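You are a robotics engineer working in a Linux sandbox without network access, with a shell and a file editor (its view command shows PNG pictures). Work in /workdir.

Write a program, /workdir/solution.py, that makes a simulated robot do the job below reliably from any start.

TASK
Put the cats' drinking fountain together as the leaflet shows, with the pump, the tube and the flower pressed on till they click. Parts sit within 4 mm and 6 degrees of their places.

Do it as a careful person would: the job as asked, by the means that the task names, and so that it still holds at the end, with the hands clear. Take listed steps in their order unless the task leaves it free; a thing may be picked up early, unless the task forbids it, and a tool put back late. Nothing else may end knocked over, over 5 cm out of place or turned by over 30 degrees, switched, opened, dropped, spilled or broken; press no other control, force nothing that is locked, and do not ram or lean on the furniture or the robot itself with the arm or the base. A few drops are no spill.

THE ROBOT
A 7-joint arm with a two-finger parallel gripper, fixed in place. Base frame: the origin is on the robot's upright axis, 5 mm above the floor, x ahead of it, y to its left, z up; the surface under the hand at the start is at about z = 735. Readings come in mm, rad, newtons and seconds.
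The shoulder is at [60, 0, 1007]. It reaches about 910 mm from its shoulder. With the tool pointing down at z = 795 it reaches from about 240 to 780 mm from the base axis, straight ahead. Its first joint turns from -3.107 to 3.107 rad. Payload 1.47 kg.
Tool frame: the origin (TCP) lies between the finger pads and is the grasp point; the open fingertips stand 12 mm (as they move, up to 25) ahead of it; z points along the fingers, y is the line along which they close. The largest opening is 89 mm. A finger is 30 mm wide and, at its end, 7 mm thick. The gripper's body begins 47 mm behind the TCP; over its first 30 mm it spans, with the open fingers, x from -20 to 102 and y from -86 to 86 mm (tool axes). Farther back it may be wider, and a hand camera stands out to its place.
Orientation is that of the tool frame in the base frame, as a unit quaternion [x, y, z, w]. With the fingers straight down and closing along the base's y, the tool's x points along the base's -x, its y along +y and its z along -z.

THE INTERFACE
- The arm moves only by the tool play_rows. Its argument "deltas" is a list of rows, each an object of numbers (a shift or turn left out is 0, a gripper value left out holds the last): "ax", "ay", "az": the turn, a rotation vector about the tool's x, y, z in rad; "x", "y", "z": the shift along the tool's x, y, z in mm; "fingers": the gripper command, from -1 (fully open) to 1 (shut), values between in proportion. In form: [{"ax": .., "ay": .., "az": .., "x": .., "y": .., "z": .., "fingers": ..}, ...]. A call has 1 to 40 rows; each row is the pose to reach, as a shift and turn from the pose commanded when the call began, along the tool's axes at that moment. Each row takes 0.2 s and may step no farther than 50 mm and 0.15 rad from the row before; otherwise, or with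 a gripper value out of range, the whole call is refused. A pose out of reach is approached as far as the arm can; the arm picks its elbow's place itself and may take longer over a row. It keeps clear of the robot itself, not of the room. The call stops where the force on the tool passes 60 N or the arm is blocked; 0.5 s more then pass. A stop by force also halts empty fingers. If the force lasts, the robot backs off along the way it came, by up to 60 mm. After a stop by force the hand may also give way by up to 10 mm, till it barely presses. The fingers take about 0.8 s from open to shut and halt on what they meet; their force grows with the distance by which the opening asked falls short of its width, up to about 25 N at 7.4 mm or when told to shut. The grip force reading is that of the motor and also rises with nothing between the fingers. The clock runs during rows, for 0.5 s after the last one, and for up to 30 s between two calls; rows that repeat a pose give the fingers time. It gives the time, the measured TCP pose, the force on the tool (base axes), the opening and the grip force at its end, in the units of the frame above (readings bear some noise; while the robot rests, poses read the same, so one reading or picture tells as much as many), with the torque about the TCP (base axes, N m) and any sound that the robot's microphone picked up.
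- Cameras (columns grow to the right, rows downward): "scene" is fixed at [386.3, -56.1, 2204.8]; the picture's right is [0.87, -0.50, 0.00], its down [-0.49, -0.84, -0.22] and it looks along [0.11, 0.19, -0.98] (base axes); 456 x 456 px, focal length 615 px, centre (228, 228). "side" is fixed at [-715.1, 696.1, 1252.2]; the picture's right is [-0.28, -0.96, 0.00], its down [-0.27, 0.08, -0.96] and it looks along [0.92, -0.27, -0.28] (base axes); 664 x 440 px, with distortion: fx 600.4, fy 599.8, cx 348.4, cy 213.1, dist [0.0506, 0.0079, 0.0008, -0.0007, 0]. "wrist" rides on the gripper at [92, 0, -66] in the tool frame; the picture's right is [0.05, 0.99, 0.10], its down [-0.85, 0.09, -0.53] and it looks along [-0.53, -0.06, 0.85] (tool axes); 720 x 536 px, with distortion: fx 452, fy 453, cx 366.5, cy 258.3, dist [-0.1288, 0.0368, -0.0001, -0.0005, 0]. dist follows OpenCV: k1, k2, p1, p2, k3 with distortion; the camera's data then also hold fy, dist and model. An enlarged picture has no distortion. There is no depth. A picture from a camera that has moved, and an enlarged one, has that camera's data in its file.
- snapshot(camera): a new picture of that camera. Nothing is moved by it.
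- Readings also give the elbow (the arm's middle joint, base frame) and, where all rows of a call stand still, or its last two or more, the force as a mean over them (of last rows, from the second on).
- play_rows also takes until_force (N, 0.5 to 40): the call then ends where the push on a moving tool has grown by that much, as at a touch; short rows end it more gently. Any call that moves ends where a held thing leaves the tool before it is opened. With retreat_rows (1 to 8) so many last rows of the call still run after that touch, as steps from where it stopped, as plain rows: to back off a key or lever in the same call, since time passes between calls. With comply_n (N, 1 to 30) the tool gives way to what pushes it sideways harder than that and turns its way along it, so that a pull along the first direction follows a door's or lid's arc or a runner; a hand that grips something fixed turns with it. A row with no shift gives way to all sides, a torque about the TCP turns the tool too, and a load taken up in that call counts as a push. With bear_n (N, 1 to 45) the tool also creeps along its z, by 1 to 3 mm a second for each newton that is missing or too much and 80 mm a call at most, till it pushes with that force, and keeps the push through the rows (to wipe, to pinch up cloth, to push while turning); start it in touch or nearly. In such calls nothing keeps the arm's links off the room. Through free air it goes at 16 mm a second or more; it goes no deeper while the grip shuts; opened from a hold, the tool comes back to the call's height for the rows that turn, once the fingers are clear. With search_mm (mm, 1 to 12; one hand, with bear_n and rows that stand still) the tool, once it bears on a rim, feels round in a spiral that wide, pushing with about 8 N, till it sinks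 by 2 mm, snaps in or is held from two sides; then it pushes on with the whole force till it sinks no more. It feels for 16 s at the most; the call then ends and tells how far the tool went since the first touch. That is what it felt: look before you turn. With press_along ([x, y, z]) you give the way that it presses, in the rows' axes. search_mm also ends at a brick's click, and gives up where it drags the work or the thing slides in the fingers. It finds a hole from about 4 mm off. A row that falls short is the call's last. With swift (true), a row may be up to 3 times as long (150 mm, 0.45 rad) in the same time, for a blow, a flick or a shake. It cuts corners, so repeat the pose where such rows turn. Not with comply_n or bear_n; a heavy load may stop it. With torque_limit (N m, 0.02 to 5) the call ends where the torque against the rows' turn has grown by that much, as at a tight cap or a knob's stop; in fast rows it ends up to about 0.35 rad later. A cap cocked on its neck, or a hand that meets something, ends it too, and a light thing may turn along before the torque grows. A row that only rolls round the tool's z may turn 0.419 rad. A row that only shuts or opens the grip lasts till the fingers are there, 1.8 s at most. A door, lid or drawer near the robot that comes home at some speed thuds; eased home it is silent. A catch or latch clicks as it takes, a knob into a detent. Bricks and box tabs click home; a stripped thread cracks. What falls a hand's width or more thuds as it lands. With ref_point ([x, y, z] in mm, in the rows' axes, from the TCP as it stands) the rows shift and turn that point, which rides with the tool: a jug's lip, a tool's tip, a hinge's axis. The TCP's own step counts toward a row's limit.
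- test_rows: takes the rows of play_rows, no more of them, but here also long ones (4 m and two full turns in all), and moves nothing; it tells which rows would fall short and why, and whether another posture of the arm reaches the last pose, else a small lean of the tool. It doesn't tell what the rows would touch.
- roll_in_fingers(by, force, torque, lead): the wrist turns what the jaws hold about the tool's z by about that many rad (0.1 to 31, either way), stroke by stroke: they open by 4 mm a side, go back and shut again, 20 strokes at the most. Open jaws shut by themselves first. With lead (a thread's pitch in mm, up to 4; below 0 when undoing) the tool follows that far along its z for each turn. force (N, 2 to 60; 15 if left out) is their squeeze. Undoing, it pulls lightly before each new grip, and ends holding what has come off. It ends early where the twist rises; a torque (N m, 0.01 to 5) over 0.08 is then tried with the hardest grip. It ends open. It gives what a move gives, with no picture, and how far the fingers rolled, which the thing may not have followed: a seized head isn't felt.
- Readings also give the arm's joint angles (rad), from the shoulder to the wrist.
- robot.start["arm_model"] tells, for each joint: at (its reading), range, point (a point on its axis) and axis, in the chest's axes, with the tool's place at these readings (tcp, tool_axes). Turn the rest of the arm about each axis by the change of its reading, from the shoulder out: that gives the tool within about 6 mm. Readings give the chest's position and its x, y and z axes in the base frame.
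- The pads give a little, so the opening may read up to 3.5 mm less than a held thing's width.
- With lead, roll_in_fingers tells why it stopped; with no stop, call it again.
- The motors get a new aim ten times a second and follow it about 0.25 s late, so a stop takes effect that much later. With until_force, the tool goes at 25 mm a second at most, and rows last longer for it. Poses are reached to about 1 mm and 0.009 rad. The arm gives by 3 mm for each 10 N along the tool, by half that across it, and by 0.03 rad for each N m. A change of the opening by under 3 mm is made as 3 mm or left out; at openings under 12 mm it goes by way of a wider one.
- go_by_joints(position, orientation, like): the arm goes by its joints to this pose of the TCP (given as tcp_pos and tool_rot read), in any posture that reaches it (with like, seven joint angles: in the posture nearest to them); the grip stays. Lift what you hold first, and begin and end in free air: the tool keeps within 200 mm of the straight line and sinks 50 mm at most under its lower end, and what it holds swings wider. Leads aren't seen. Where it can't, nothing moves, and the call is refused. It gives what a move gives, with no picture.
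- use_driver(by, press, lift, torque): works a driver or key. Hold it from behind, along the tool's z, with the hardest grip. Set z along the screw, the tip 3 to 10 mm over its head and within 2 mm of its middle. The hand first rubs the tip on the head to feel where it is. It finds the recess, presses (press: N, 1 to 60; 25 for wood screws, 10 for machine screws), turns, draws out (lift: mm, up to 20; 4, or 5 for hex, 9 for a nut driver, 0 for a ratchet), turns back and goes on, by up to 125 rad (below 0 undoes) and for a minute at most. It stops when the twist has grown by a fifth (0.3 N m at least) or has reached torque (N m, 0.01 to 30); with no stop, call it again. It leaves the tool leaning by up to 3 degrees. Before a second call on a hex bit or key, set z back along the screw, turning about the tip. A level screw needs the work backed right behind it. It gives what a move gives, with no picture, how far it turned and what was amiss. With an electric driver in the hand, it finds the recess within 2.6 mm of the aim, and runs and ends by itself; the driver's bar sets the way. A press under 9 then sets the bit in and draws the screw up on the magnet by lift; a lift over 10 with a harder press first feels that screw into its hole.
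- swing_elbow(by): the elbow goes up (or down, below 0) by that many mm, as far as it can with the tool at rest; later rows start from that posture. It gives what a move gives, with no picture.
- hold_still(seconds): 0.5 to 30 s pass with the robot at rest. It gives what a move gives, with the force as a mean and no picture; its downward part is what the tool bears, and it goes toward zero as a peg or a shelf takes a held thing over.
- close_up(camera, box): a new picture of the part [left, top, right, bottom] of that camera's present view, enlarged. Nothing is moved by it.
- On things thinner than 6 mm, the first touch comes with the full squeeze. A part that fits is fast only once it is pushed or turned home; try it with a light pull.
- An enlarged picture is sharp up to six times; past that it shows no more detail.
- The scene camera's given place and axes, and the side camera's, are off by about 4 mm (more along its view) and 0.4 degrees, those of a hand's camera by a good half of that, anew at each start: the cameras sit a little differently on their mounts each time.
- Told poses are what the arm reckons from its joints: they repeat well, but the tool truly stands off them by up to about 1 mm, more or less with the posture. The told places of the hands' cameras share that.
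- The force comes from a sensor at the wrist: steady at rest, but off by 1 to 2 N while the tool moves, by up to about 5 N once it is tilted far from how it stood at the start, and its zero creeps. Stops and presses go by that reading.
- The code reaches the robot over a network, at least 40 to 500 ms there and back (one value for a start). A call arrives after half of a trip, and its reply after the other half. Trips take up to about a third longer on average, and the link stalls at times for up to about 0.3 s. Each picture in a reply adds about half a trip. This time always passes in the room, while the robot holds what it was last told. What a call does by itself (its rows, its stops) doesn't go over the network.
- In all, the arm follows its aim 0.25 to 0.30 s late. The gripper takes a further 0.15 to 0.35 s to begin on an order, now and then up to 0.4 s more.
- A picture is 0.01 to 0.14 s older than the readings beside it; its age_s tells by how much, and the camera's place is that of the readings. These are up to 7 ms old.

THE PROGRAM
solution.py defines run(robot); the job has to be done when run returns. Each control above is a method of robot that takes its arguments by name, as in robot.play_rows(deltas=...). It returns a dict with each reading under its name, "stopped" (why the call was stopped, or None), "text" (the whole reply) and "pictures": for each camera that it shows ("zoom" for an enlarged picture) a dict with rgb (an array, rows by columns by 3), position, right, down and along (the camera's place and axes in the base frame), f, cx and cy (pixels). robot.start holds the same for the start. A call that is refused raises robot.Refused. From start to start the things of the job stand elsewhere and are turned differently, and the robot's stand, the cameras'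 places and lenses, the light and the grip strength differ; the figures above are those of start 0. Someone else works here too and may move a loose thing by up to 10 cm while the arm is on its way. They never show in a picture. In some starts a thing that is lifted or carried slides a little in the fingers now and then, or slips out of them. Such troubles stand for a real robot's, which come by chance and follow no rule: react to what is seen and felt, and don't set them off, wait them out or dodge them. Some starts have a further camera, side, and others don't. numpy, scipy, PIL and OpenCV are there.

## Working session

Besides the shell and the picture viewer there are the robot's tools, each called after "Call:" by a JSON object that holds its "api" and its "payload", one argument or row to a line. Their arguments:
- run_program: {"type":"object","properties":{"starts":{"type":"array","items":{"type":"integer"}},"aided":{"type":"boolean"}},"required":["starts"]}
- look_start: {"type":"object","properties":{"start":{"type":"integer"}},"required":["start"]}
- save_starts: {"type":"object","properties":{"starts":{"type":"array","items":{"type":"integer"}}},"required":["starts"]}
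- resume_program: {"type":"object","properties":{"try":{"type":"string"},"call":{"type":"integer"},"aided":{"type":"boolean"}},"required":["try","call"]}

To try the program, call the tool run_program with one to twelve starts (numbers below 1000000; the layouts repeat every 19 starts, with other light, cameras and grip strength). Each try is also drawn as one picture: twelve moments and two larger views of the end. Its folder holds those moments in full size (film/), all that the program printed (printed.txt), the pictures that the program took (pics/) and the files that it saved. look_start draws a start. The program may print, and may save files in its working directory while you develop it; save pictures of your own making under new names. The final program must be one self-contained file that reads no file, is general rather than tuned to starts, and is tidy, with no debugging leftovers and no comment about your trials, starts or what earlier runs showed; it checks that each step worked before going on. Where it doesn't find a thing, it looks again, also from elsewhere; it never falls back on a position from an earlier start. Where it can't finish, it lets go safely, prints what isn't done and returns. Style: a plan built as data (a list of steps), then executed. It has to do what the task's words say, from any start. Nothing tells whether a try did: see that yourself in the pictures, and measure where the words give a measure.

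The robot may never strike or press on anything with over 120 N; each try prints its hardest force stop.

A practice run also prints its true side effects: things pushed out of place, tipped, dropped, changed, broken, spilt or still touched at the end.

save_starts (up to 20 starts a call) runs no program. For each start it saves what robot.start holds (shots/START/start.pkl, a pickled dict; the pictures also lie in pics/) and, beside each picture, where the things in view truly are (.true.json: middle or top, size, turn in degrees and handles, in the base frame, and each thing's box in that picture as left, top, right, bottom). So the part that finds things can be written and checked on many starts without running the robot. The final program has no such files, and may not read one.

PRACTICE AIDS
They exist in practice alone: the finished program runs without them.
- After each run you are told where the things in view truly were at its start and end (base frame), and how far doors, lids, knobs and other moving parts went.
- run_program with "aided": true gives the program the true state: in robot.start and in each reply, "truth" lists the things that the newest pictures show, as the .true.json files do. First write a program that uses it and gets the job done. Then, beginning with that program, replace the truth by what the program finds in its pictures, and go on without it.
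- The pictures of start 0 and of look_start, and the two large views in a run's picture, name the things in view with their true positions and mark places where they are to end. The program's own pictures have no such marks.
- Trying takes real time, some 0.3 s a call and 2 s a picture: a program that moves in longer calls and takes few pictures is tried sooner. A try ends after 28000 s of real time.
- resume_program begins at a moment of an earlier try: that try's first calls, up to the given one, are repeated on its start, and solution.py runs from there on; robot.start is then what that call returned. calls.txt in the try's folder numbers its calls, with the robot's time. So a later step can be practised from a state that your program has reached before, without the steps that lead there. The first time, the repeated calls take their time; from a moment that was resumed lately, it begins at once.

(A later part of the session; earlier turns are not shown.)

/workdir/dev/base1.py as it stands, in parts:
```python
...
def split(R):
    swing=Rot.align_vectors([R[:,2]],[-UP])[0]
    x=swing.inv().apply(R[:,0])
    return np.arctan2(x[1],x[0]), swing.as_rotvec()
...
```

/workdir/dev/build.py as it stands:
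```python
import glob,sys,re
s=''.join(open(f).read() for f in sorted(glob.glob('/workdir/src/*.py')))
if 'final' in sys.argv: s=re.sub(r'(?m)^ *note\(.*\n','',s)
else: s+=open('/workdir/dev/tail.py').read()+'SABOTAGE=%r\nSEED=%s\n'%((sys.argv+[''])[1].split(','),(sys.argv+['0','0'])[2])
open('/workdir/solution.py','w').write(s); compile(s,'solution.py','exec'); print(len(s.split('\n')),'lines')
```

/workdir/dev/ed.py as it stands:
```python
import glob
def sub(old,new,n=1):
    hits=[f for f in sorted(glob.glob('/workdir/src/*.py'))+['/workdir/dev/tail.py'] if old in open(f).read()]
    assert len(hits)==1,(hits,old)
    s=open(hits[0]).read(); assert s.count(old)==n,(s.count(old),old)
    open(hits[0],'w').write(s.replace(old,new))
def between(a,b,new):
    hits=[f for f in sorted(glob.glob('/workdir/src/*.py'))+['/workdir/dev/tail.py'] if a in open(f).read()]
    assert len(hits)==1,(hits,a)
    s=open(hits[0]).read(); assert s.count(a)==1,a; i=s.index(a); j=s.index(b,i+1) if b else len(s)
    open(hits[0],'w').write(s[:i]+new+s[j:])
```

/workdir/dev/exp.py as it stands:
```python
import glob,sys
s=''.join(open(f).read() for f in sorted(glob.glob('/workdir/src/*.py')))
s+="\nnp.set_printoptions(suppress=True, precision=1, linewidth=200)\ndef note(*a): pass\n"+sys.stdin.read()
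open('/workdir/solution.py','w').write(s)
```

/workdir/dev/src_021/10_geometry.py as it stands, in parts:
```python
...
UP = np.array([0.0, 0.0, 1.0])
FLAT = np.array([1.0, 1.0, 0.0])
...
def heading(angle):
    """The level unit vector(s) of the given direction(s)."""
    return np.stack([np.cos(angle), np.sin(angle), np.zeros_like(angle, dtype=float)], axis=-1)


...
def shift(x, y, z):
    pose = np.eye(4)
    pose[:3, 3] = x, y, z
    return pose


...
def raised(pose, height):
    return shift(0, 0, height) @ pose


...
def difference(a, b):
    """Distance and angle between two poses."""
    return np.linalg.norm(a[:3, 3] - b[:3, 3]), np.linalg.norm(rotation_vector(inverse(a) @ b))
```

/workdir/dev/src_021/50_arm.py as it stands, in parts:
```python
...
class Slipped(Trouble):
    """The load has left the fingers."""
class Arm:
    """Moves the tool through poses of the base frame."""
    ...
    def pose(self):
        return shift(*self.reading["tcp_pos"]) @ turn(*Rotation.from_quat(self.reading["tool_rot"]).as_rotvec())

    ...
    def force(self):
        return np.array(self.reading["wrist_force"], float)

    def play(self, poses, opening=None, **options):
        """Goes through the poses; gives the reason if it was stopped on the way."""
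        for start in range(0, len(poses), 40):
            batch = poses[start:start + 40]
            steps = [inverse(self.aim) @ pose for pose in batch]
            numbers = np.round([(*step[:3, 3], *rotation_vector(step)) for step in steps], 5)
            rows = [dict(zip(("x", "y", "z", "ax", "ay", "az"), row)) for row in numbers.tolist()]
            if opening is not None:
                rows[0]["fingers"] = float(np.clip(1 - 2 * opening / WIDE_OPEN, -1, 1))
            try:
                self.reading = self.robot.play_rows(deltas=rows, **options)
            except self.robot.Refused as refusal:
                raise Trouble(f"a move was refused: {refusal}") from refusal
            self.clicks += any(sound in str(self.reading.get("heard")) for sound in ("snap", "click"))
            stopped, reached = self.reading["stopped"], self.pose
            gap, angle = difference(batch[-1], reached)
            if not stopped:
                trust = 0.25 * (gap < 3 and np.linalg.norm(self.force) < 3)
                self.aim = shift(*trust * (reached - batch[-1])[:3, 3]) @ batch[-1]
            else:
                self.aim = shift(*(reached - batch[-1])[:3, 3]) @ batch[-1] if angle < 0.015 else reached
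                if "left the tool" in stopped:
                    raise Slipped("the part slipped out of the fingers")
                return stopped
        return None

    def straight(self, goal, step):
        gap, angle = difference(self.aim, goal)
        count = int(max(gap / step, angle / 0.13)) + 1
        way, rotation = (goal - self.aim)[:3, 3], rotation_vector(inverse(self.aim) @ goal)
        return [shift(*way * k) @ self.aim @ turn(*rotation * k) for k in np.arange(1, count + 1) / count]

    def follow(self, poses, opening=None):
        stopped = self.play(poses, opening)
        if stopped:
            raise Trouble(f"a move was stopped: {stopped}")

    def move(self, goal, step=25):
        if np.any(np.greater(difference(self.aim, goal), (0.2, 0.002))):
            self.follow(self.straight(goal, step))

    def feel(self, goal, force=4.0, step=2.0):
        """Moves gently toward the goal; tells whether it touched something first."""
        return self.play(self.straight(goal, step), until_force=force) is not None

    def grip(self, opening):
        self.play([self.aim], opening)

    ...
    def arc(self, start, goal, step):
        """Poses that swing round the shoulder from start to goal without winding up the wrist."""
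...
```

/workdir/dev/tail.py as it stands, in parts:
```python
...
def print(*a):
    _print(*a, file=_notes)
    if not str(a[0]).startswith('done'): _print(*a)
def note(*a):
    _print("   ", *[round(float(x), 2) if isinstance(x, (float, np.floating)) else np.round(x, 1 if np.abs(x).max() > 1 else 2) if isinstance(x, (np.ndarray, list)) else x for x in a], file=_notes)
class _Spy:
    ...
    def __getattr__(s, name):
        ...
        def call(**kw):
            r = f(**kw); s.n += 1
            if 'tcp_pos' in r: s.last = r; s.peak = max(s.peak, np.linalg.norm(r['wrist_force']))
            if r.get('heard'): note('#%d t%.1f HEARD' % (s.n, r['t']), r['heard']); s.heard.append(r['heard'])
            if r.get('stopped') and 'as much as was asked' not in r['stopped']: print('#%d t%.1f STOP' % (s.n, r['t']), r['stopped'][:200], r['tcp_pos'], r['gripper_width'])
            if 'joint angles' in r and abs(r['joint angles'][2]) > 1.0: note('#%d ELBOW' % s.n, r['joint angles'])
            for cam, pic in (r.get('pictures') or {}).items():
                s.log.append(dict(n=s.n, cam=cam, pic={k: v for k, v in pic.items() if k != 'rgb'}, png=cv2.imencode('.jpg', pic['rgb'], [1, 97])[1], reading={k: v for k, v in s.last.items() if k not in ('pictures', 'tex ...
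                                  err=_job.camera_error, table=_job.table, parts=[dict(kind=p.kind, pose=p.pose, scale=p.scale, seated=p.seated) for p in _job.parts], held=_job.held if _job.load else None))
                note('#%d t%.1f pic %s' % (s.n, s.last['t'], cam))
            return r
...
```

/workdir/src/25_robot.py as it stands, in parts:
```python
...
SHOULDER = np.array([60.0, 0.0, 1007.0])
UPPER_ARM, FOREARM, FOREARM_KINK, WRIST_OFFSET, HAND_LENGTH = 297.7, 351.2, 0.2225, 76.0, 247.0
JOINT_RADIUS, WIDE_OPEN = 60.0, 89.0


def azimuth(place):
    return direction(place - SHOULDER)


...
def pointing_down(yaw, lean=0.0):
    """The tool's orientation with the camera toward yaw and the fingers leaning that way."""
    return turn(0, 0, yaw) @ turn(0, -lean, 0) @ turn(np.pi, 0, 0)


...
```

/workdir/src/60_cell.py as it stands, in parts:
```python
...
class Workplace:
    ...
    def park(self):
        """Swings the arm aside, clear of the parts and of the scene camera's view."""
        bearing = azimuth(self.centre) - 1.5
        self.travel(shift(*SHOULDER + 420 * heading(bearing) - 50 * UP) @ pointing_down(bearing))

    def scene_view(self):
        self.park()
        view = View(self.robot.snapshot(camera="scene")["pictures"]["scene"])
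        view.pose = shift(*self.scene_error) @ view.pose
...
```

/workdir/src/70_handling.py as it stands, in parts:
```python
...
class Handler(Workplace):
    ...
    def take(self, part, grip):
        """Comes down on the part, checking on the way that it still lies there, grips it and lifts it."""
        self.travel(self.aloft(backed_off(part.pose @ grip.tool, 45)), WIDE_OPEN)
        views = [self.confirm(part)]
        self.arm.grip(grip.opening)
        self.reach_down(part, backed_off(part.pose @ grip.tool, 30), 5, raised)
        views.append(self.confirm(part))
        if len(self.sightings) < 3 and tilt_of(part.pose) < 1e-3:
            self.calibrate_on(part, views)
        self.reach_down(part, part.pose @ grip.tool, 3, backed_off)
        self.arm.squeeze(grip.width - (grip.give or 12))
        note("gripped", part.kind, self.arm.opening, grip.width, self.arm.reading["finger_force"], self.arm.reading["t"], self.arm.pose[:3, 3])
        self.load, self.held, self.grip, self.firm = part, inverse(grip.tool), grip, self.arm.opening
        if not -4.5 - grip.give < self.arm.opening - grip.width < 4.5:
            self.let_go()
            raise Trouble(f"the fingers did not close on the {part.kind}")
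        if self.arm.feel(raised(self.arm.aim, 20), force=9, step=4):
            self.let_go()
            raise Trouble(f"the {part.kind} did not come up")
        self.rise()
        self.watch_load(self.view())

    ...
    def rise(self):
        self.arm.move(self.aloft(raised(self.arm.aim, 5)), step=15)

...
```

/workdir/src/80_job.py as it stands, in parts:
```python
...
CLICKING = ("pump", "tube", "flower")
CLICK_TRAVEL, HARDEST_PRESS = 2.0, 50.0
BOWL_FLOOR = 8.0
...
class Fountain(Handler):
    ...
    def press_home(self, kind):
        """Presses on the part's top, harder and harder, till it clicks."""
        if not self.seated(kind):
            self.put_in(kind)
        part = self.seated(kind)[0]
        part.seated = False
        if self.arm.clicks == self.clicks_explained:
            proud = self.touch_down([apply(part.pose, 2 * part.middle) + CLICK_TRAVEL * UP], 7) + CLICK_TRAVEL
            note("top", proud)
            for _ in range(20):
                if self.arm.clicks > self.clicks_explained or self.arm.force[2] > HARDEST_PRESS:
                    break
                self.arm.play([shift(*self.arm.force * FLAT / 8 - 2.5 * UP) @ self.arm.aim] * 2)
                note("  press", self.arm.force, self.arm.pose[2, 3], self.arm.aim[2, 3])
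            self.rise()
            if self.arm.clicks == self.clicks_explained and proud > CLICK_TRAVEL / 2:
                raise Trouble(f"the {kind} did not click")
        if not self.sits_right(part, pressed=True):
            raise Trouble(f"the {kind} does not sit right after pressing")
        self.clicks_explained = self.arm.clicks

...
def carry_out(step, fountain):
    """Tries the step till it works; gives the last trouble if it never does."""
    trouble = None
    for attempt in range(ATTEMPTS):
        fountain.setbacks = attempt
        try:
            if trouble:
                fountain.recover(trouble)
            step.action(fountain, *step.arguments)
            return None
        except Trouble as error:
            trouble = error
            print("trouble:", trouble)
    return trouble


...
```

Call:
{"api": "resume_program", "payload": {
  "try": "024_start18",
  "call": 294
}}

```text
start 18: the program ran to its end; ended at 598 s after 3 calls; force stops 0; side effects: wf filter2 is still touched; picture: runs/025_start18/film.png
truly, at the start (base frame, mm): fountain bowl middle [693.0, 38.0, 778.0], turned -178.0 degrees; sponge sleeve middle [470.0, 11.0, 753.0], turned 15.0 degrees; filter basket middle [878.0, -153.0, 755.0], turned -31.0 degrees; charcoal filter middle [344.0, 289.0, 754.0], turned -14.0 degrees; charcoal filter middle [695.0, -232.0, 754.0], turned -37.0 degrees; drinking dish middle [528.0, 349.0, 757.0], turned 13.0 degrees; fountain pump middle [501.0, 157.0, 763.0], turned 49.0 degrees; riser tube middle [364.0, 98.0, 752.0], turned 157.0 degrees; flower spout middle [565.0, -109.0, 755.0], turned -95.0 degrees
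truly, at the end (base frame, mm): fountain bowl middle [693.0, 38.0, 778.0], turned -178.0 degrees; sponge sleeve middle [693.0, 38.0, 766.0], turned 13.0 degrees; filter basket middle [694.0, 38.0, 798.0], turned 3.0 degrees; charcoal filter middle [693.0, 77.0, 801.0], turned 3.0 degrees; charcoal filter middle [695.0, -231.0, 754.0], turned -37.0 degrees; drinking dish middle [528.0, 349.0, 757.0], turned 13.0 degrees; fountain pump middle [693.0, 38.0, 770.0], turned 53.0 degrees; riser tube middle [693.0, 38.0, 817.0], turned -97.0 degrees; flower spout middle [565.0, -109.0, 755.0], turned -95.0 degrees
t: 593.6
tcp_pos: [699.0, -210.7, 790.9]
tool_rot: [0.871, 0.491, 0.005, 0.004]
wrist_force: [-0.2, 0.1, 0.4]
wrist_torque: [-0.04, -0.04, 0.01]
gripper_width: 35.6
finger_force: 0.2
joint angles: [-2.824, -1.417, 1.716, 1.148, 1.379, 1.492, -1.84]
elbow: [352.0, 42.1, 1044.0]
joints allow a turn about the tool's z of: [4.887, -1.222]
chest position: [-0.0, 0.1, 1006.9]
chest axes: [[1.0, 0.0, 0.0], [0.0, 1.0, 0.0], [0.0, 0.0, 1.0]]
stopped in row 11: the force on the tool changed by as much as was asked; the commanded pose now lies on the row's line, as far along as the tool got
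stopped in row 2: the force on the tool changed by as much a [ 698.6 -210.2  790.8] [-0.2  0.2 -0.1] [-2.8 -1.4  1.7  1.2  1.4  1.5 -1.8]
stopped in row 2: the force on the tool changed by as much a [ 699.3 -210.7  790.9] [-0.3  0.   0.6] [-2.8 -1.4  1.7  1.1  1.4  1.5 -1.8]
stopped in row 2: the force on the tool changed by as much a [ 698.7 -210.3  790.7] [-0.1  0.2  1.2] [-2.8 -1.4  1.7  1.1  1.4  1.5 -1.8]
```

```bash
cd /workdir && python3 dev/exp.py <<'EOF'
def run(robot):
    a=Arm(robot)
    J=lambda: (np.round(a.reading['joint angles'],2).tolist(),a.pose[:3,3],a.reading['t'])
    if a.reading['t']<100:
        print(a.reading['stopped'],J(),a.force)
        for k in range(3):
            r=a.play(a.straight(raised(a.aim,-10),1.5),until_force=3); print(r and r[:20],a.pose[:3,3],a.force)
        return
    a.move(raised(a.aim,200))
    for b in (-1.0,):
        g=shift(*SHOULDER + 420 * heading(b) - 50 * UP) @ pointing_down(b)
        a.follow(a.arc(a.aim,g,35)[1:]); print(J(), difference(g,a.pose)); print([l for l in a.reading['text'].split('\n')[11:]], [k for k in a.reading])
        j=a.reading['joint angles']
        a.reading=robot.go_by_joints(position=a.reading['tcp_pos'],orientation=a.reading['tool_rot'],like=[b,0,0,2.0,0,1.1,0])
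        print(J(),a.reading['text'].split('\n')[11:])
EOF
```

```text
(no output)
```

Call:
{"api": "resume_program", "payload": {
  "try": "024_start18",
  "call": 294
}}

```text
start 18: the program ran to its end; ended at 604 s after 3 calls; force stops 0; side effects: none; picture: runs/026_start18/film.png
truly, at the start (base frame, mm): fountain bowl middle [693.0, 38.0, 778.0], turned -178.0 degrees; sponge sleeve middle [470.0, 11.0, 753.0], turned 15.0 degrees; filter basket middle [878.0, -153.0, 755.0], turned -31.0 degrees; charcoal filter middle [344.0, 289.0, 754.0], turned -14.0 degrees; charcoal filter middle [695.0, -232.0, 754.0], turned -37.0 degrees; drinking dish middle [528.0, 349.0, 757.0], turned 13.0 degrees; fountain pump middle [501.0, 157.0, 763.0], turned 49.0 degrees; riser tube middle [364.0, 98.0, 752.0], turned 157.0 degrees; flower spout middle [565.0, -109.0, 755.0], turned -95.0 degrees
truly, at the end (base frame, mm): fountain bowl middle [693.0, 38.0, 778.0], turned -178.0 degrees; filter basket middle [694.0, 38.0, 798.0], turned 3.0 degrees; charcoal filter middle [693.0, 77.0, 801.0], turned 3.0 degrees; charcoal filter middle [695.0, -232.0, 754.0], turned -37.0 degrees; drinking dish middle [528.0, 349.0, 757.0], turned 13.0 degrees; riser tube middle [693.0, 38.0, 817.0], turned -97.0 degrees; flower spout middle [565.0, -109.0, 755.0], turned -95.0 degrees
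([-2.77, -1.29, 1.16, 2.12, 1.11, 1.76, -0.85], array([ 287.1, -354. ,  957.8]), 600.5) (np.float64(1.0044306317957816), np.float64(0.00387666377136703))
['chest axes: [[1.0, -0.0001, 0.0], [0.0001, 1.0, 0.0], [0.0, 0.0, 1.0]]'] ['stopped', 'text', 't', 'tcp_pos', 'tool_rot', 'wrist_force', 'wrist_torque', 'gripper_width', 'finger_force', 'joint angles', 'elbow', "joints allow a turn about the tool's z of", 'chest position', 'chest axes', 'pictures']
([-0.98, -0.15, -0.02, 2.23, -0.01, 1.06, 0.01], array([ 287.1, -354.3,  957.7]), 603.4) []
```

Call:
{"api": "resume_program", "payload": {
  "try": "024_start13",
  "call": 7
}}

```text
start 13: the program ran to its end; ended at 33 s after 3 calls; force stops 0; side effects: wf bowl is still touched; picture: runs/027_start13/film.png
truly, at the start (base frame, mm): fountain bowl middle [577.0, 232.0, 773.0], turned -20.0 degrees; sponge sleeve middle [441.0, 165.0, 746.0], turned -68.0 degrees; filter basket middle [439.0, 621.0, 748.0], turned 1.0 degrees; charcoal filter middle [310.0, 365.0, 747.0], turned -49.0 degrees; charcoal filter middle [755.0, -64.0, 747.0], turned -57.0 degrees; drinking dish middle [870.0, 44.0, 750.0], turned 39.0 degrees; fountain pump middle [618.0, 38.0, 756.0], turned -52.0 degrees; riser tube middle [753.0, 203.0, 745.0], turned 69.0 degrees; flower spout middle [497.0, 462.0, 747.0], turned 104.0 degrees
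truly, at the end (base frame, mm): fountain bowl middle [577.0, 232.0, 773.0], turned -20.0 degrees; sponge sleeve middle [441.0, 165.0, 746.0], turned -68.0 degrees; filter basket middle [439.0, 621.0, 748.0], turned 1.0 degrees; charcoal filter middle [310.0, 365.0, 747.0], turned -49.0 degrees; charcoal filter middle [755.0, -64.0, 747.0], turned -57.0 degrees; drinking dish middle [870.0, 44.0, 750.0], turned 39.0 degrees; fountain pump middle [618.0, 38.0, 756.0], turned -52.0 degrees; riser tube middle [753.0, 203.0, 745.0], turned 69.0 degrees; flower spout middle [497.0, 462.0, 747.0], turned 104.0 degrees; leaflet middle [856.0, 406.0, 873.0], turned -42.0 degrees
stopped in row 17: the force on the tool changed by as much as was asked; the commanded pose now lies on the row's line, as far along as the tool got ([0.49, 0.56, 0.02, 1.87, -0.02, 0.71, 1.04], array([548.6, 273.5, 770.9]), 28.0) [ 0.  -0.1 -0.2]
stopped in row 6: th [549.1 273.5 766.3] [-0.2 -0.2  0.5]
stopped in row 3: th [548.8 273.5 766.3] [-0.3 -0.3  0.5]
stopped in row 3: th [548.9 273.5 766.3] [-0.3 -0.2  0.4]
```

```bash
cd /workdir/dev && python3 - <<'EOF'
from ed import *
between('''            stopped, reached = self.reading["stopped"], self.pose''','''    def straight(''','''            self.track_aim(batch[-1])
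            stopped = self.reading["stopped"]
            if stopped and "left the tool" in stopped:
                raise Slipped("the part slipped out of the fingers")
            if stopped:
                return stopped
        return None

    def track_aim(self, asked):
        """Keeps the aim in step with the robot's own, which is reset where a move stops or falls short."""
        gap, angle = difference(asked, self.pose)
        free = np.linalg.norm(self.force) < 3
        reset = self.reading["stopped"] or (free and (gap > 3 or angle > 0.03))
        note("RESET", gap, angle) if reset and not self.reading["stopped"] else None
        trust = 1.0 if reset else 0.25 * free
        self.aim = self.pose if reset and angle > 0.015 else shift(*trust * (self.pose - asked)[:3, 3]) @ asked

    @property
    def is_twisted(self):
        return abs(self.reading["joint angles"][2]) > 1.2

    def untwist(self):
        """Brings the arm back to its plain posture, with the elbow on top, and the tool to where it is."""
        place, like = self.aim[:3, 3], list(self.reading["joint angles"])
        like[:3], like[4] = (float(azimuth(place)), 0.0, 0.0), 0.0
        with suppress(self.robot.Refused):
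            self.reading = self.robot.go_by_joints(
                position=place.tolist(), orientation=Rotation.from_matrix(self.aim[:3, :3]).as_quat().tolist(), like=like)
            self.track_aim(self.aim)

''')
between('''        """Moves gently toward the goal;''','''    def grip(self''','''        """Moves gently toward the goal; tells whether something stays in the way."""
        for _ in range(5):
            before = self.pose
            if not self.play(self.straight(goal, step), until_force=force):
                return False
            if difference(before, self.pose)[0] < 1:
                break
        return True

''')
sub('''@ pointing_down(bearing))
''','''@ pointing_down(bearing))
        if self.arm.is_twisted:
            note("untwist", self.arm.reading["joint angles"])
            self.arm.untwist()
''')
sub('''            step.action(fountain''','''            if fountain.arm.is_twisted:
                fountain.park()
            step.action(fountain''')
sub("abs(r['joint angles'][2]) > 1.0: note('#%d ELBOW' % s.n, r['joint angles'])","abs(r['joint angles'][0]) > 2.6: note('#%d ELBOW' % s.n, r['joint angles'])")
EOF
cd .. && python3 dev/build.py
```

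```text
1709 lines
```

Call:
{"api": "run_program", "payload": {
  "starts": [18,20,24,25,27,28,29,31],
  "aided": true
}}

```text
start 18: the program ran to its end; ended at 772 s after 383 calls; force stops 0; side effects: none; picture: runs/028_start18/film.png
truly, at the start (base frame, mm): fountain bowl middle [693.0, 38.0, 778.0], turned -178.0 degrees; sponge sleeve middle [470.0, 11.0, 753.0], turned 15.0 degrees; filter basket middle [878.0, -153.0, 755.0], turned -31.0 degrees; charcoal filter middle [344.0, 289.0, 754.0], turned -14.0 degrees; charcoal filter middle [695.0, -232.0, 754.0], turned -37.0 degrees; drinking dish middle [528.0, 349.0, 757.0], turned 13.0 degrees; fountain pump middle [501.0, 157.0, 763.0], turned 49.0 degrees; riser tube middle [364.0, 98.0, 752.0], turned 157.0 degrees; flower spout middle [565.0, -109.0, 755.0], turned -95.0 degrees
truly, at the end (base frame, mm): fountain bowl middle [695.0, 38.0, 778.0], turned -178.0 degrees; sponge sleeve middle [696.0, 38.0, 766.0], turned 15.0 degrees; filter basket middle [696.0, 39.0, 798.0], turned 10.0 degrees; charcoal filter middle [689.0, 78.0, 801.0], turned 9.0 degrees; charcoal filter middle [702.0, -1.0, 801.0], turned -171.0 degrees; drinking dish middle [695.0, 39.0, 824.0], turned 17.0 degrees; fountain pump middle [695.0, 38.0, 770.0], turned 53.0 degrees; riser tube middle [695.0, 38.0, 817.0], turned 96.0 degrees; flower spout middle [695.0, 38.0, 858.0], turned -86.0 degrees
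#87 t182.7 STOP stopped in row 1: the held thing left the tool; the commanded pose is now the measured one [469.0, 11.5, 769.5] 48.8
trouble: the tube no longer lies where it did
END seated 9 heard snap snap snap peak 42 N cpu 93

start 20: the program ran to its end; ended at 678 s after 350 calls; force stops 0; side effects: none; picture: runs/028_start20/film.png
truly, at the start (base frame, mm): fountain bowl middle [546.0, 295.0, 788.0], turned -58.0 degrees; sponge sleeve middle [461.0, 134.0, 759.0], turned 166.0 degrees; filter basket middle [796.0, 78.0, 761.0], turned -45.0 degrees; charcoal filter middle [285.0, 343.0, 760.0], turned 136.0 degrees; charcoal filter middle [659.0, -50.0, 760.0], turned -43.0 degrees; drinking dish middle [366.0, 626.0, 763.0], turned 28.0 degrees; fountain pump middle [564.0, 111.0, 770.0], turned -76.0 degrees; riser tube middle [360.0, 252.0, 758.0], turned 40.0 degrees; flower spout middle [291.0, 496.0, 761.0], turned 46.0 degrees
truly, at the end (base frame, mm): fountain bowl middle [547.0, 295.0, 788.0], turned -58.0 degrees; sponge sleeve middle [547.0, 296.0, 774.0], turned -128.0 degrees; filter basket middle [546.0, 295.0, 810.0], turned 31.0 degrees; charcoal filter middle [570.0, 257.0, 813.0], turned -149.0 degrees; charcoal filter middle [524.0, 334.0, 813.0], turned 30.0 degrees; drinking dish middle [547.0, 296.0, 840.0], turned 15.0 degrees; fountain pump middle [547.0, 295.0, 778.0], turned -75.0 degrees; riser tube middle [547.0, 295.0, 832.0], turned 111.0 degrees; flower spout middle [547.0, 295.0, 879.0], turned 46.0 degrees
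END seated 9 heard snap snap snap peak 41 N cpu 78

start 24: the program ran to its end; ended at 647 s after 344 calls; force stops 0; side effects: none; picture: runs/028_start24/film.png
truly, at the start (base frame, mm): fountain bowl middle [621.0, 348.0, 770.0], turned -45.0 degrees; sponge sleeve middle [466.0, 292.0, 744.0], turned 177.0 degrees; filter basket middle [460.0, 611.0, 746.0], turned 57.0 degrees; charcoal filter middle [251.0, 539.0, 745.0], turned 103.0 degrees; charcoal filter middle [677.0, 100.0, 745.0], turned -24.0 degrees; drinking dish middle [875.0, 233.0, 748.0], turned 39.0 degrees; fountain pump middle [392.0, 390.0, 753.0], turned 170.0 degrees; riser tube middle [430.0, 466.0, 742.0], turned -54.0 degrees; flower spout middle [548.0, 146.0, 745.0], turned -27.0 degrees
truly, at the end (base frame, mm): fountain bowl middle [621.0, 348.0, 770.0], turned -45.0 degrees; sponge sleeve middle [622.0, 348.0, 757.0], turned 180.0 degrees; filter basket middle [622.0, 349.0, 790.0], turned 32.0 degrees; charcoal filter middle [600.0, 383.0, 793.0], turned 32.0 degrees; charcoal filter middle [643.0, 314.0, 793.0], turned -148.0 degrees; drinking dish middle [621.0, 349.0, 818.0], turned -5.0 degrees; fountain pump middle [621.0, 348.0, 761.0], turned 172.0 degrees; riser tube middle [621.0, 348.0, 811.0], turned 137.0 degrees; flower spout middle [621.0, 348.0, 854.0], turned -28.0 degrees
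END seated 9 heard snap snap snap peak 26 N cpu 67

start 25: the program ran to its end; ended at 733 s after 411 calls; force stops 0; side effects: none; picture: runs/028_start25/film.png
truly, at the start (base frame, mm): fountain bowl middle [564.0, 184.0, 790.0], turned -63.0 degrees; sponge sleeve middle [489.0, 25.0, 761.0], turned 154.0 degrees; filter basket middle [412.0, 548.0, 763.0], turned 109.0 degrees; charcoal filter middle [185.0, 379.0, 762.0], turned -67.0 degrees; charcoal filter middle [611.0, -150.0, 762.0], turned -43.0 degrees; drinking dish middle [767.0, 15.0, 765.0], turned 29.0 degrees; fountain pump middle [346.0, 280.0, 771.0], turned 65.0 degrees; riser tube middle [297.0, 187.0, 759.0], turned -147.0 degrees; flower spout middle [346.0, 127.0, 762.0], turned 69.0 degrees
truly, at the end (base frame, mm): fountain bowl middle [564.0, 184.0, 790.0], turned -64.0 degrees; sponge sleeve middle [565.0, 184.0, 776.0], turned -147.0 degrees; filter basket middle [565.0, 184.0, 813.0], turned 20.0 degrees; charcoal filter middle [582.0, 141.0, 816.0], turned -159.0 degrees; charcoal filter middle [551.0, 228.0, 816.0], turned 19.0 degrees; drinking dish middle [564.0, 183.0, 843.0], turned 34.0 degrees; fountain pump middle [564.0, 184.0, 780.0], turned 69.0 degrees; riser tube middle [564.0, 184.0, 835.0], turned -65.0 degrees; flower spout middle [564.0, 184.0, 883.0], turned 170.0 degrees
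trouble: the pump no longer lies where it did
#100 t200.1 STOP stopped in row 1: the held thing left the tool; the commanded pose is now the measured one [489.0, 26.6, 876.5] 55.1
trouble: the part slipped out of the fingers
#120 t230.2 STOP stopped in row 1: the held thing left the tool; the commanded pose is now the measured one [478.6, 21.8, 774.7] 53.7
#121 t231.5 STOP stopped in row 1: the held thing left the tool; the commanded pose is now the measured one [478.6, 21.8, 774.5] 53.2
END seated 9 heard snap thud snap snap peak 38 N cpu 88

start 27: the program ran to its end; ended at 963 s after 606 calls; force stops 0; side effects: none; picture: runs/028_start27/film.png
truly, at the start (base frame, mm): fountain bowl middle [685.0, 301.0, 784.0], turned -32.0 degrees; sponge sleeve middle [527.0, 490.0, 758.0], turned -23.0 degrees; filter basket middle [427.0, 570.0, 760.0], turned 32.0 degrees; charcoal filter middle [405.0, 327.0, 759.0], turned -55.0 degrees; charcoal filter middle [759.0, -50.0, 759.0], turned -57.0 degrees; drinking dish middle [931.0, 52.0, 762.0], turned -50.0 degrees; fountain pump middle [631.0, 499.0, 768.0], turned 26.0 degrees; riser tube middle [663.0, 90.0, 757.0], turned -15.0 degrees; flower spout middle [538.0, 187.0, 760.0], turned 78.0 degrees
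truly, at the end (base frame, mm): fountain bowl middle [687.0, 302.0, 784.0], turned -32.0 degrees; sponge sleeve middle [687.0, 302.0, 771.0], turned -23.0 degrees; filter basket middle [688.0, 303.0, 803.0], turned 25.0 degrees; charcoal filter middle [671.0, 339.0, 806.0], turned 25.0 degrees; charcoal filter middle [705.0, 268.0, 806.0], turned -154.0 degrees; drinking dish middle [687.0, 303.0, 829.0], turned -54.0 degrees; fountain pump middle [687.0, 302.0, 775.0], turned 22.0 degrees; riser tube middle [687.0, 302.0, 823.0], turned 140.0 degrees; flower spout middle [687.0, 302.0, 865.0], turned 130.0 degrees
#348 t637.8 STOP stopped in row 2: the arm was blocked; the commanded pose is now the measured one [691.7, 305.3, 904.9] 0.0
trouble: the flower did not click
#383 t680.5 STOP stopped in row 2: the arm was blocked; the commanded pose is now the measured one [692.1, 304.9, 905.1] 0.0
trouble: the flower did not click
#417 t721.9 STOP stopped in row 2: the arm was blocked; the commanded pose is now the measured one [692.7, 306.0, 905.2] 0.0
trouble: the flower did not click
#453 t767.7 STOP stopped in row 2: the arm was blocked; the commanded pose is now the measured one [692.4, 305.6, 904.9] 0.0
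trouble: the flower did not click
#488 t812.5 STOP stopped in row 2: the arm was blocked; the commanded pose is now the measured one [693.2, 306.0, 905.1] 0.0
trouble: the flower did not click
#523 t858.6 STOP stopped in row 2: the arm was blocked; the commanded pose is now the measured one [692.5, 306.0, 905.2] 0.0
trouble: the flower did not click
#559 t902.2 STOP stopped in row 2: the arm was blocked; the commanded pose is now the measured one [692.7, 305.2, 905.2] 0.0
trouble: the flower did not click
#593 t944.0 STOP stopped in row 2: the arm was blocked; the commanded pose is now the measured one [693.4, 306.3, 905.0] 0.0
trouble: the flower did not click
not done: press the flower till it clicks; take the hand away
END seated 8 heard snap snap peak 37 N cpu 99

start 28: the program ran to its end; ended at 740 s after 372 calls; force stops 0; side effects: none; picture: runs/028_start28/film.png
truly, at the start (base frame, mm): fountain bowl middle [642.0, 214.0, 782.0], turned 52.0 degrees; sponge sleeve middle [570.0, -16.0, 755.0], turned 109.0 degrees; filter basket middle [478.0, 534.0, 757.0], turned -134.0 degrees; charcoal filter middle [372.0, 277.0, 756.0], turned -9.0 degrees; charcoal filter middle [758.0, -164.0, 756.0], turned 177.0 degrees; drinking dish middle [855.0, 30.0, 759.0], turned 73.0 degrees; fountain pump middle [513.0, 48.0, 765.0], turned 116.0 degrees; riser tube middle [572.0, 436.0, 754.0], turned 88.0 degrees; flower spout middle [399.0, 137.0, 757.0], turned 94.0 degrees
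truly, at the end (base frame, mm): fountain bowl middle [642.0, 215.0, 782.0], turned 52.0 degrees; sponge sleeve middle [642.0, 215.0, 769.0], turned 115.0 degrees; filter basket middle [642.0, 215.0, 802.0], turned -158.0 degrees; charcoal filter middle [626.0, 253.0, 805.0], turned 22.0 degrees; charcoal filter middle [658.0, 177.0, 805.0], turned -158.0 degrees; drinking dish middle [641.0, 215.0, 829.0], turned 72.0 degrees; fountain pump middle [642.0, 215.0, 773.0], turned 121.0 degrees; riser tube middle [642.0, 215.0, 822.0], turned -61.0 degrees; flower spout middle [642.0, 215.0, 865.0], turned 96.0 degrees
END seated 9 heard snap snap snap peak 34 N cpu 84

start 29: the program ran to its end; ended at 632 s after 303 calls; force stops 1, the hardest at 60 N; side effects: none; picture: runs/028_start29/film.png
truly, at the start (base frame, mm): fountain bowl middle [544.0, 265.0, 774.0], turned -35.0 degrees; sponge sleeve middle [517.0, 70.0, 745.0], turned 15.0 degrees; filter basket middle [257.0, 631.0, 747.0], turned -29.0 degrees; charcoal filter middle [176.0, 395.0, 746.0], turned -9.0 degrees; charcoal filter middle [760.0, -26.0, 746.0], turned -55.0 degrees; drinking dish middle [867.0, 206.0, 749.0], turned 160.0 degrees; fountain pump middle [440.0, 162.0, 755.0], turned -160.0 degrees; riser tube middle [347.0, 363.0, 743.0], turned 36.0 degrees; flower spout middle [288.0, 212.0, 746.0], turned -19.0 degrees
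truly, at the end (base frame, mm): fountain bowl middle [552.0, 267.0, 774.0], turned -33.0 degrees; sponge sleeve middle [552.0, 267.0, 760.0], turned 33.0 degrees; filter basket middle [552.0, 267.0, 796.0], turned -150.0 degrees; charcoal filter middle [529.0, 307.0, 800.0], turned 31.0 degrees; charcoal filter middle [574.0, 228.0, 800.0], turned -150.0 degrees; drinking dish middle [551.0, 267.0, 827.0], turned 126.0 degrees; fountain pump middle [552.0, 267.0, 764.0], turned -54.0 degrees; riser tube middle [552.0, 267.0, 819.0], turned -44.0 degrees; flower spout middle [552.0, 267.0, 866.0], turned 69.0 degrees
#246 t526.6 STOP stopped in row 1: the force on the tool passed its limit at 60 N (the readings are from after the stop); the commanded pose is now the measured one [538.3, 268.9, 852.6] 34.0
END seated 9 heard snap snap snap peak 14 N cpu 61

start 31: the program ran to its end; ended at 620 s after 305 calls; force stops 0; side effects: none; picture: runs/028_start31/film.png
truly, at the start (base frame, mm): fountain bowl middle [607.0, 156.0, 769.0], turned -53.0 degrees; sponge sleeve middle [448.0, 142.0, 742.0], turned 59.0 degrees; filter basket middle [345.0, 494.0, 744.0], turned 28.0 degrees; charcoal filter middle [297.0, 292.0, 743.0], turned 119.0 degrees; charcoal filter middle [705.0, -142.0, 743.0], turned -58.0 degrees; drinking dish middle [818.0, 19.0, 746.0], turned 16.0 degrees; fountain pump middle [384.0, 183.0, 752.0], turned -119.0 degrees; riser tube middle [427.0, 265.0, 741.0], turned 109.0 degrees; flower spout middle [542.0, -3.0, 744.0], turned -61.0 degrees
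truly, at the end (base frame, mm): fountain bowl middle [608.0, 156.0, 769.0], turned -53.0 degrees; sponge sleeve middle [609.0, 156.0, 756.0], turned -31.0 degrees; filter basket middle [609.0, 156.0, 791.0], turned 15.0 degrees; charcoal filter middle [620.0, 116.0, 794.0], turned -165.0 degrees; charcoal filter middle [598.0, 197.0, 794.0], turned 15.0 degrees; drinking dish middle [607.0, 156.0, 819.0], turned 17.0 degrees; fountain pump middle [608.0, 156.0, 760.0], turned -118.0 degrees; riser tube middle [608.0, 156.0, 811.0], turned -74.0 degrees; flower spout middle [608.0, 156.0, 856.0], turned -16.0 degrees
END seated 9 heard snap snap snap peak 25 N cpu 63
```

```bash
cd /workdir && grep -h "RESET\|untwist\|ELBOW" runs/028_*/notes.txt | head -20; F='grep -v spot\|pic'; $F runs/028_start27/notes.txt | grep -A32 "gripped flower" | cut -c1-110; $F runs/028_start27/notes.txt | grep -A1 "HEARD"; echo; $F runs/028_start29/notes.txt | grep -B8 -A6 "#246" | cut -c1-110; sed -n 243,248p runs/028_start29/calls.txt | tr '\n' ';'
```

```text
    RESET 3.83 0.01
    RESET 3.67 0.01
    RESET 3.11 0.0
    RESET 3.45 0.0
    RESET 3.35 0.0
    RESET 3.84 0.0
    #103 ELBOW [-2.8  0.4  2.   2.2 -0.4  1.1  0.4]
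    #104 ELBOW [-2.8  0.4  2.   2.2 -0.4  1.1  0.4]
    untwist [-2.8  0.4  2.   2.2 -0.4  1.1  0.4]
    RESET 3.04 0.01
    RESET 3.25 0.01
    RESET 3.1 0.0
    RESET 3.74 0.01
    RESET 3.89 0.0
    RESET 3.11 0.0
    RESET 3.04 0.01
    RESET 3.07 0.01
    RESET 3.18 0.0
    RESET 3.39 0.0
    RESET 3.06 0.01
    gripped flower 48.0 48.46 27.8 587.9 [536.3 189.7 780.7]
    in hand 0.8 0.73 [ 0.08  0.03 -0.6 ] [-0.   -0.03 -0.01]
    in hand 0.83 0.63 [0.41 0.38 0.18] [-0.01 -0.   -0.01]
    guide tube 0.88 [ 0.06 -0.13  0.  ] [0. 0. 0.]
    in hand 0.79 0.6 [ 0.66 -0.4  -0.8 ] [ 0.    0.01 -0.  ]
    lowered flower [0. 0. 0.] [0.3 0.3 3.8] [0.7 0.3 1.3] 2
    inspect flower 0.95 [-0.1  0.3  2.1] 0.03
    post 0.0 [0. 0. 0.]
done: set the flower on the tube
    top 2.44
      press [0.3 0.1 3.3] 904.9 902.4
      press [-0.7 -0.3  6.3] 904.8 899.9
      press [-0.5 -0.6  8.4] 904.8 897.4
      press [-1.3 -0.5 11.4] 904.6 894.9
      press [-2.3 -0.7 13.8] 904.6 892.4
      press [-2.4 -1.4 16.5] 904.6 889.9
      press [-3.5 -1.8 18.7] 904.5 887.4
      press [-4.4 -1.6 21.9] 904.5 884.9
      press [-3.6 -1.7 24. ] 904.5 882.4
      press [-4.9 -2.3 27.1] 904.5 879.9
      press [-3.5 -1.5 28.5] 904.5 877.4
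      press [-4.5 -2.  31.7] 904.4 874.9
      press [-4.3 -2.4 33.4] 904.4 872.4
      press [-5.2 -2.  36.5] 904.4 869.9
#348 t637.8 STOP stopped in row 2: the arm was blocked; the commanded pose is now the measured one [691.7, 305
      press [0.1 0.  2.3] 904.9 904.9
      press [-1.7 -0.8  6.3] 904.9 902.4
      press [-2.8 -1.4  8.5] 904.9 899.9
      press [-1.4 -0.6 10.9] 904.9 897.4
      press [-1.8 -1.  12.9] 904.8 894.9
      press [-3.3 -1.5 16.1] 904.8 892.4
trouble: the flower did not click
    fountain dish 0.86 [-0.26 -0.48  0.  ]
    #62 t139.3 HEARD snap
      press [-6.5 -3.2 14.5] 820.3 809.1
--
    #164 t315.2 HEARD snap
      press [-9.  -3.9 24.5] 889.5 868.3

done: lay the second filter in the basket
    locate dish 0.95 [867.3 205.2 731.7] 0.0
    grip dish 3.15 [-9.3 -2.5 43.7] lean 0.55 0.55
    confirm dish 0.94 [0.37 0.32 0.  ]
    confirm dish 0.85 [-0.93 -0.41  0.  ]
    gripped dish 34.5 33.32 26.0 506.3 [857.1 202.7 775.6]
    in hand 0.9 0.84 [0.19 0.25 0.25] [ 0. -0.  0.]
    in hand 0.9 0.86 [-0.34 -0.14  0.43] [0. 0. 0.]
#246 t526.6 STOP stopped in row 1: the force on the tool passed its limit at 60 N (the readings are from after
    lowered dish [0. 0. 0.] [ 0.6 -0.2 -1.4] [ 0.8 -0.4 -1.3] 2
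    inspect dish 0.88 [ 2.2 -0.2 -0.4] 0.01
    post 0.71 [ 2.7 -1.   0. ]
done: lower the dish over the tube
    locate flower 0.89 [287.9 211.6 731.7] 0.0
    grip flower 1.24 [ 0.9  3.3 34.6] lean 0.22 0.22
243 516.1 s snapshot;244 517.3 s play_rows;245 525.8 s play_rows;246 526.6 s play_rows;247 527.9 s play_rows;248 529.5 s play_rows;
```

```bash
cd /workdir && grep -h "RESET" runs/028_*/notes.txt | awk '{print $2}' | sort -n | tail -8 | tr '\n' ' '; grep -h -B1 "HEARD snap" runs/028_start18/notes.txt runs/028_start20/notes.txt | grep press;  grep -h -B1 "blocked" runs/021_start16/notes.txt | grep press | head -2; python3 dev/exp.py <<'EOF'
def run(robot):
    a=Arm(robot)
    S=lambda: print((a.reading['stopped'] or '')[:70],a.pose[:3,3],a.force,np.round(a.reading['wrist_torque'],2).tolist(),a.reading.get('heard'),a.reading['t'])
    S(); print(np.round(a.reading['joint angles'],2).tolist(), a.pose[:3,2].round(2).tolist())
    if a.opening>20:
        for k in range(3):
            a.play(a.straight(raised(a.aim,-3),2),until_force=5); S()
        return
    down=(a.aim[:3,:3].T@-UP).tolist()
    for f in (15,30,40,45):
        a.play([a.aim]*6,bear_n=f,press_along=down); S()
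    print(a.reading['text'].split('\n')[12:])
    a.move(raised(a.aim,50),15); S(); print(a.aim[:3,3])
EOF
grep -n "top 2.44" -B6 runs/028_start27/notes.txt | head -3;  sed -n 328,336p runs/028_start27/calls.txt | tr '\n' ';'
```

```text
3.35 3.39 3.45 3.67 3.74 3.83 3.84 3.89       press [-7.9 -0.5 36.1] 815.4 786.7
      press [-1.5 -0.3 18.7] 881.6 866.9
      press [-0.6 -0.3  8.3] 895.6 888.4
      press [-4.7 -4.4 34.4] 826.6 804.7
      press [-1.  -0.7 19.7] 902.5 887.8
      press [-3.5 -2.7 25.7] 918.2 898.9
      press [-3.6 -3.4 46.4] 812.9 775.4
      press [-4.  -3.2 46.4] 812.9 775.6
232-    lowered flower [0. 0. 0.] [0.3 0.3 3.8] [0.7 0.3 1.3] 2
233-    #326 t607.9 pic wrist
234-    #328 t612.4 pic wrist
328 612.5 s snapshot;329 616.7 s play_rows;330 617.5 s play_rows;331 618.5 s play_rows;332 620.8 s play_rows;333 622.1 s play_rows;334 623.1 s play_rows;335 624.1 s play_rows;336 625.1 s play_rows;
```

Call:
{"api": "resume_program", "payload": {
  "try": "028_start27",
  "call": 333
}}

```text
start 27: the program ran to its end; ended at 631 s after 5 calls; force stops 0; side effects: none; picture: runs/029_start27/film.png
truly, at the start (base frame, mm): fountain bowl middle [685.0, 301.0, 784.0], turned -32.0 degrees; sponge sleeve middle [527.0, 490.0, 758.0], turned -23.0 degrees; filter basket middle [427.0, 570.0, 760.0], turned 32.0 degrees; charcoal filter middle [405.0, 327.0, 759.0], turned -55.0 degrees; charcoal filter middle [759.0, -50.0, 759.0], turned -57.0 degrees; drinking dish middle [931.0, 52.0, 762.0], turned -50.0 degrees; fountain pump middle [631.0, 499.0, 768.0], turned 26.0 degrees; riser tube middle [663.0, 90.0, 757.0], turned -15.0 degrees; flower spout middle [538.0, 187.0, 760.0], turned 78.0 degrees
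truly, at the end (base frame, mm): fountain bowl middle [685.0, 302.0, 784.0], turned -32.0 degrees; sponge sleeve middle [685.0, 301.0, 771.0], turned -26.0 degrees; filter basket middle [686.0, 302.0, 803.0], turned 26.0 degrees; charcoal filter middle [670.0, 338.0, 806.0], turned 25.0 degrees; charcoal filter middle [703.0, 267.0, 806.0], turned -154.0 degrees; drinking dish middle [685.0, 302.0, 829.0], turned -54.0 degrees; fountain pump middle [685.0, 302.0, 775.0], turned 22.0 degrees; riser tube middle [685.0, 302.0, 823.0], turned 140.0 degrees; flower spout middle [685.0, 302.0, 864.0], turned 131.0 degrees; leaflet middle [891.0, 463.0, 877.0], turned -49.0 degrees
stopped in row 4: the force on the tool changed by as much as was aske [690.6 304.6 905. ] [0.6 0.2 1.5] [-0.04, 0.09, 0.01] None 622.1
[0.53, 0.67, -0.12, 1.35, 0.12, 0.87, -0.15] [0.22, 0.13, -0.97]
 [691.6 304.9 904.8] [-2.9 -1.2 14.6] [-0.11, 0.26, 0.01] None 623.9
 [692.1 305.2 904.6] [-9.5 -4.7 30. ] [-0.28, 0.55, 0.01] None 625.7
 [693.2 305.8 904. ] [-12.4  -5.7  39.4] [-0.31, 0.68, 0.0] None 627.5
stopped in row 6: the arm was blocked; the commanded pose is now the m [694.1 306.4 903.9] [-1.  -0.2  3.6] [-0.12, 0.21, 0.01] snap 629.8
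['chest axes: [[1.0, 0.0, 0.0], [0.0, 1.0, 0.0], [0.0, 0.0, 1.0]]', 'heard: snap', 'stops so far: 1', 'stopped in row 6: the arm was blocked; the commanded pose is now the measured one']
 [694.3 306.1 953.1] [-0.1 -0.1  0.2] [0.02, 0.0, 0.02] None 631.4
[694.1 306.3 953.7]
```

Call:
{"api": "resume_program", "payload": {
  "try": "028_start29",
  "call": 245
}}

```text
start 29: the program ran to its end; ended at 529 s after 3 calls; force stops 1, the hardest at 60 N; side effects: wf dish is still touched; picture: runs/030_start29/film.png
truly, at the start (base frame, mm): fountain bowl middle [544.0, 265.0, 774.0], turned -35.0 degrees; sponge sleeve middle [517.0, 70.0, 745.0], turned 15.0 degrees; filter basket middle [257.0, 631.0, 747.0], turned -29.0 degrees; charcoal filter middle [176.0, 395.0, 746.0], turned -9.0 degrees; charcoal filter middle [760.0, -26.0, 746.0], turned -55.0 degrees; drinking dish middle [867.0, 206.0, 749.0], turned 160.0 degrees; fountain pump middle [440.0, 162.0, 755.0], turned -160.0 degrees; riser tube middle [347.0, 363.0, 743.0], turned 36.0 degrees; flower spout middle [288.0, 212.0, 746.0], turned -19.0 degrees
truly, at the end (base frame, mm): fountain bowl middle [546.0, 268.0, 774.0], turned -30.0 degrees; sponge sleeve middle [546.0, 268.0, 760.0], turned 36.0 degrees; filter basket middle [545.0, 268.0, 796.0], turned -149.0 degrees; charcoal filter middle [520.0, 308.0, 800.0], turned 32.0 degrees; charcoal filter middle [567.0, 229.0, 800.0], turned -149.0 degrees; drinking dish middle [545.0, 268.0, 827.0], turned 121.0 degrees; fountain pump middle [546.0, 268.0, 764.0], turned -51.0 degrees; riser tube middle [546.0, 268.0, 819.0], turned -41.0 degrees; flower spout middle [288.0, 212.0, 746.0], turned -19.0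 degrees; leaflet middle [680.0, 568.0, 870.0], turned -46.0 degrees
stopped in row 38: the force on the tool changed by as much as was ask [538.1 269.3 853.2] [ 0.4 -0.3 -0.3] [0.07, 0.1, 0.04] None 525.8
[1.18, 0.31, -0.6, 2.2, -0.68, 0.42, 1.5] [0.51, -0.15, -0.85]
stopped in row 1: the force on the tool passed its limit at 60 N (the  [538.4 268.9 852.6] [ 0.8 -0.4 -1.3] [0.02, 0.14, 0.02] None 526.6
stopped in row 2: the force on the tool changed by as much as was aske [539.3 269.2 853.3] [ 0.7 -0.2 -1.9] [0.02, 0.23, 0.04] None 528.0
 [538.3 269.7 852. ] [ 0.8 -0.1 -0.2] [0.12, 0.12, 0.03] None 529.3
```

```bash
cd /workdir && python3 dev/exp.py <<'EOF'
def run(robot):
    a=Arm(robot)
    S=lambda s: print(s,(a.reading['stopped'] or '')[:72],a.pose[:3,3],a.force,a.reading.get('heard'))
    base=a.aim.copy(); inward=-heading(azimuth(base[:3,3]))
    def again():
        a.move(raised(base,10)); a.play([raised(base,10)]*2); a.play([raised(base,10)]*2); a.feel(raised(base,-8),3,1.5); return a.aim.copy()
    for name,depths,k in (('vert',[10,20,30,30],0),('vert',[10,20,30,34,34],0),('out',[10,20,30,30],-.1),('in',[10,20,30,30],.2),('40',[10,20,25,40],.15),('48',[10,20,25,48],.15),('60',[10,20,25,60],.15),('60back',[10,20,25,60,25],.15)):
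        b=again()
        a.play([shift(*d*(k*inward-UP))@b for d in depths]); S(name)
    a.move(raised(a.aim,50),15)
EOF
```

```text
(no output)
```

Call:
{"api": "resume_program", "payload": {
  "try": "028_start27",
  "call": 333
}}

```text
start 27: the program ran to its end; ended at 693 s after 49 calls; force stops 1, the hardest at 64 N; side effects: none; picture: runs/031_start27/film.png
truly, at the start (base frame, mm): fountain bowl middle [685.0, 301.0, 784.0], turned -32.0 degrees; sponge sleeve middle [527.0, 490.0, 758.0], turned -23.0 degrees; filter basket middle [427.0, 570.0, 760.0], turned 32.0 degrees; charcoal filter middle [405.0, 327.0, 759.0], turned -55.0 degrees; charcoal filter middle [759.0, -50.0, 759.0], turned -57.0 degrees; drinking dish middle [931.0, 52.0, 762.0], turned -50.0 degrees; fountain pump middle [631.0, 499.0, 768.0], turned 26.0 degrees; riser tube middle [663.0, 90.0, 757.0], turned -15.0 degrees; flower spout middle [538.0, 187.0, 760.0], turned 78.0 degrees
truly, at the end (base frame, mm): fountain bowl middle [685.0, 302.0, 784.0], turned -32.0 degrees; drinking dish middle [685.0, 302.0, 829.0], turned -54.0 degrees; flower spout middle [685.0, 302.0, 864.0], turned 131.0 degrees; leaflet middle [891.0, 463.0, 877.0], turned -49.0 degrees
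vert  [692.7 305.8 904.6] [-10.4  -5.2  32.3] None
vert  [693.1 305.6 904. ] [-10.6  -4.7  36.5] None
out  [693.7 305.9 903.9] [-14.   -7.   34.3] None
in  [690.9 304.8 904.8] [-2.7 -0.9 30.8] None
40 stopped in row 4: the arm was blocked; the commanded pose is now the mea [691.4 305.2 904. ] [-0.5 -0.5  2.8] snap
48 stopped in row 4: the arm was blocked; the commanded pose is now the mea [691.7 305.3 903.9] [0. 0. 2.] None
60 stopped in row 4: the force on the tool passed its limit at 64 N (the re [691.9 305.1 903.9] [ 0.1 -0.2  2.1] None
60back  [691.2 304.6 903.6] [-4.5 -1.3 26.5] None
```

```bash
cd /workdir/dev && python3 - <<'EOF'
from ed import *
between('''            for _ in range(20):
                if self.arm.clicks >''','''            self.rise()
            if self.arm.clicks ==''','''            self.arm.press(HARDEST_PRESS)
''')
sub('''    def grip(self, opening):''','''    def press(self, hardest):
        """Presses straight down, harder and harder, till something clicks; the last push is a short one."""
        clicks = self.clicks
        for _ in range(20):
            if self.play([shift(*self.force * FLAT / 4 - 2.5 * UP) @ self.aim] * 2):
                return
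            note("  press", self.force, self.pose[2, 3], self.aim[2, 3])
            if self.clicks > clicks or self.force[2] > hardest:
                return
            give = (self.aim - self.pose)[:3, 3]
            if np.linalg.norm(give) > MOST_GIVE:
                self.play([shift(*give * (hardest / max(self.force[2], hardest / 2) - 1)) @ self.aim] * 2)
                return

    def grip(self, opening):''')
sub("JOINT_RADIUS, WIDE_OPEN = 60.0, 89.0\n","JOINT_RADIUS, WIDE_OPEN = 60.0, 89.0\nMOST_GIVE = 30.0    # how far the arm can lag behind its aim in a lasting push\n")
sub("HARDEST_PRESS = 2.0, 50.0","HARDEST_PRESS = 2.0, 52.0")
sub("if difference(before, self.pose)[0] < 1:","if difference(before, self.pose)[0] < 1 or difference(self.pose, goal)[0] < 6:")
sub('''            self.track_aim(batch[-1])
            stopped = self.reading["stopped"]
''','''            stopped = self.reading["stopped"]
            self.track_aim(batch[-1])
''')
between('''        gap, angle = difference(asked, self.pose)
''','''        note("RESET"''','''        stopped, free = self.reading["stopped"], np.linalg.norm(self.force) < 3
        if free and not stopped and np.any(np.greater(difference(asked, self.pose), (2.5, 0.025))):
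            self.reading = self.robot.hold_still(seconds=0.8)
        gap, angle = difference(asked, self.pose)
        reset = stopped or (free and (gap > 4 or angle > 0.03))
''')
EOF
cd .. && python3 dev/build.py
```

```text
1722 lines
```

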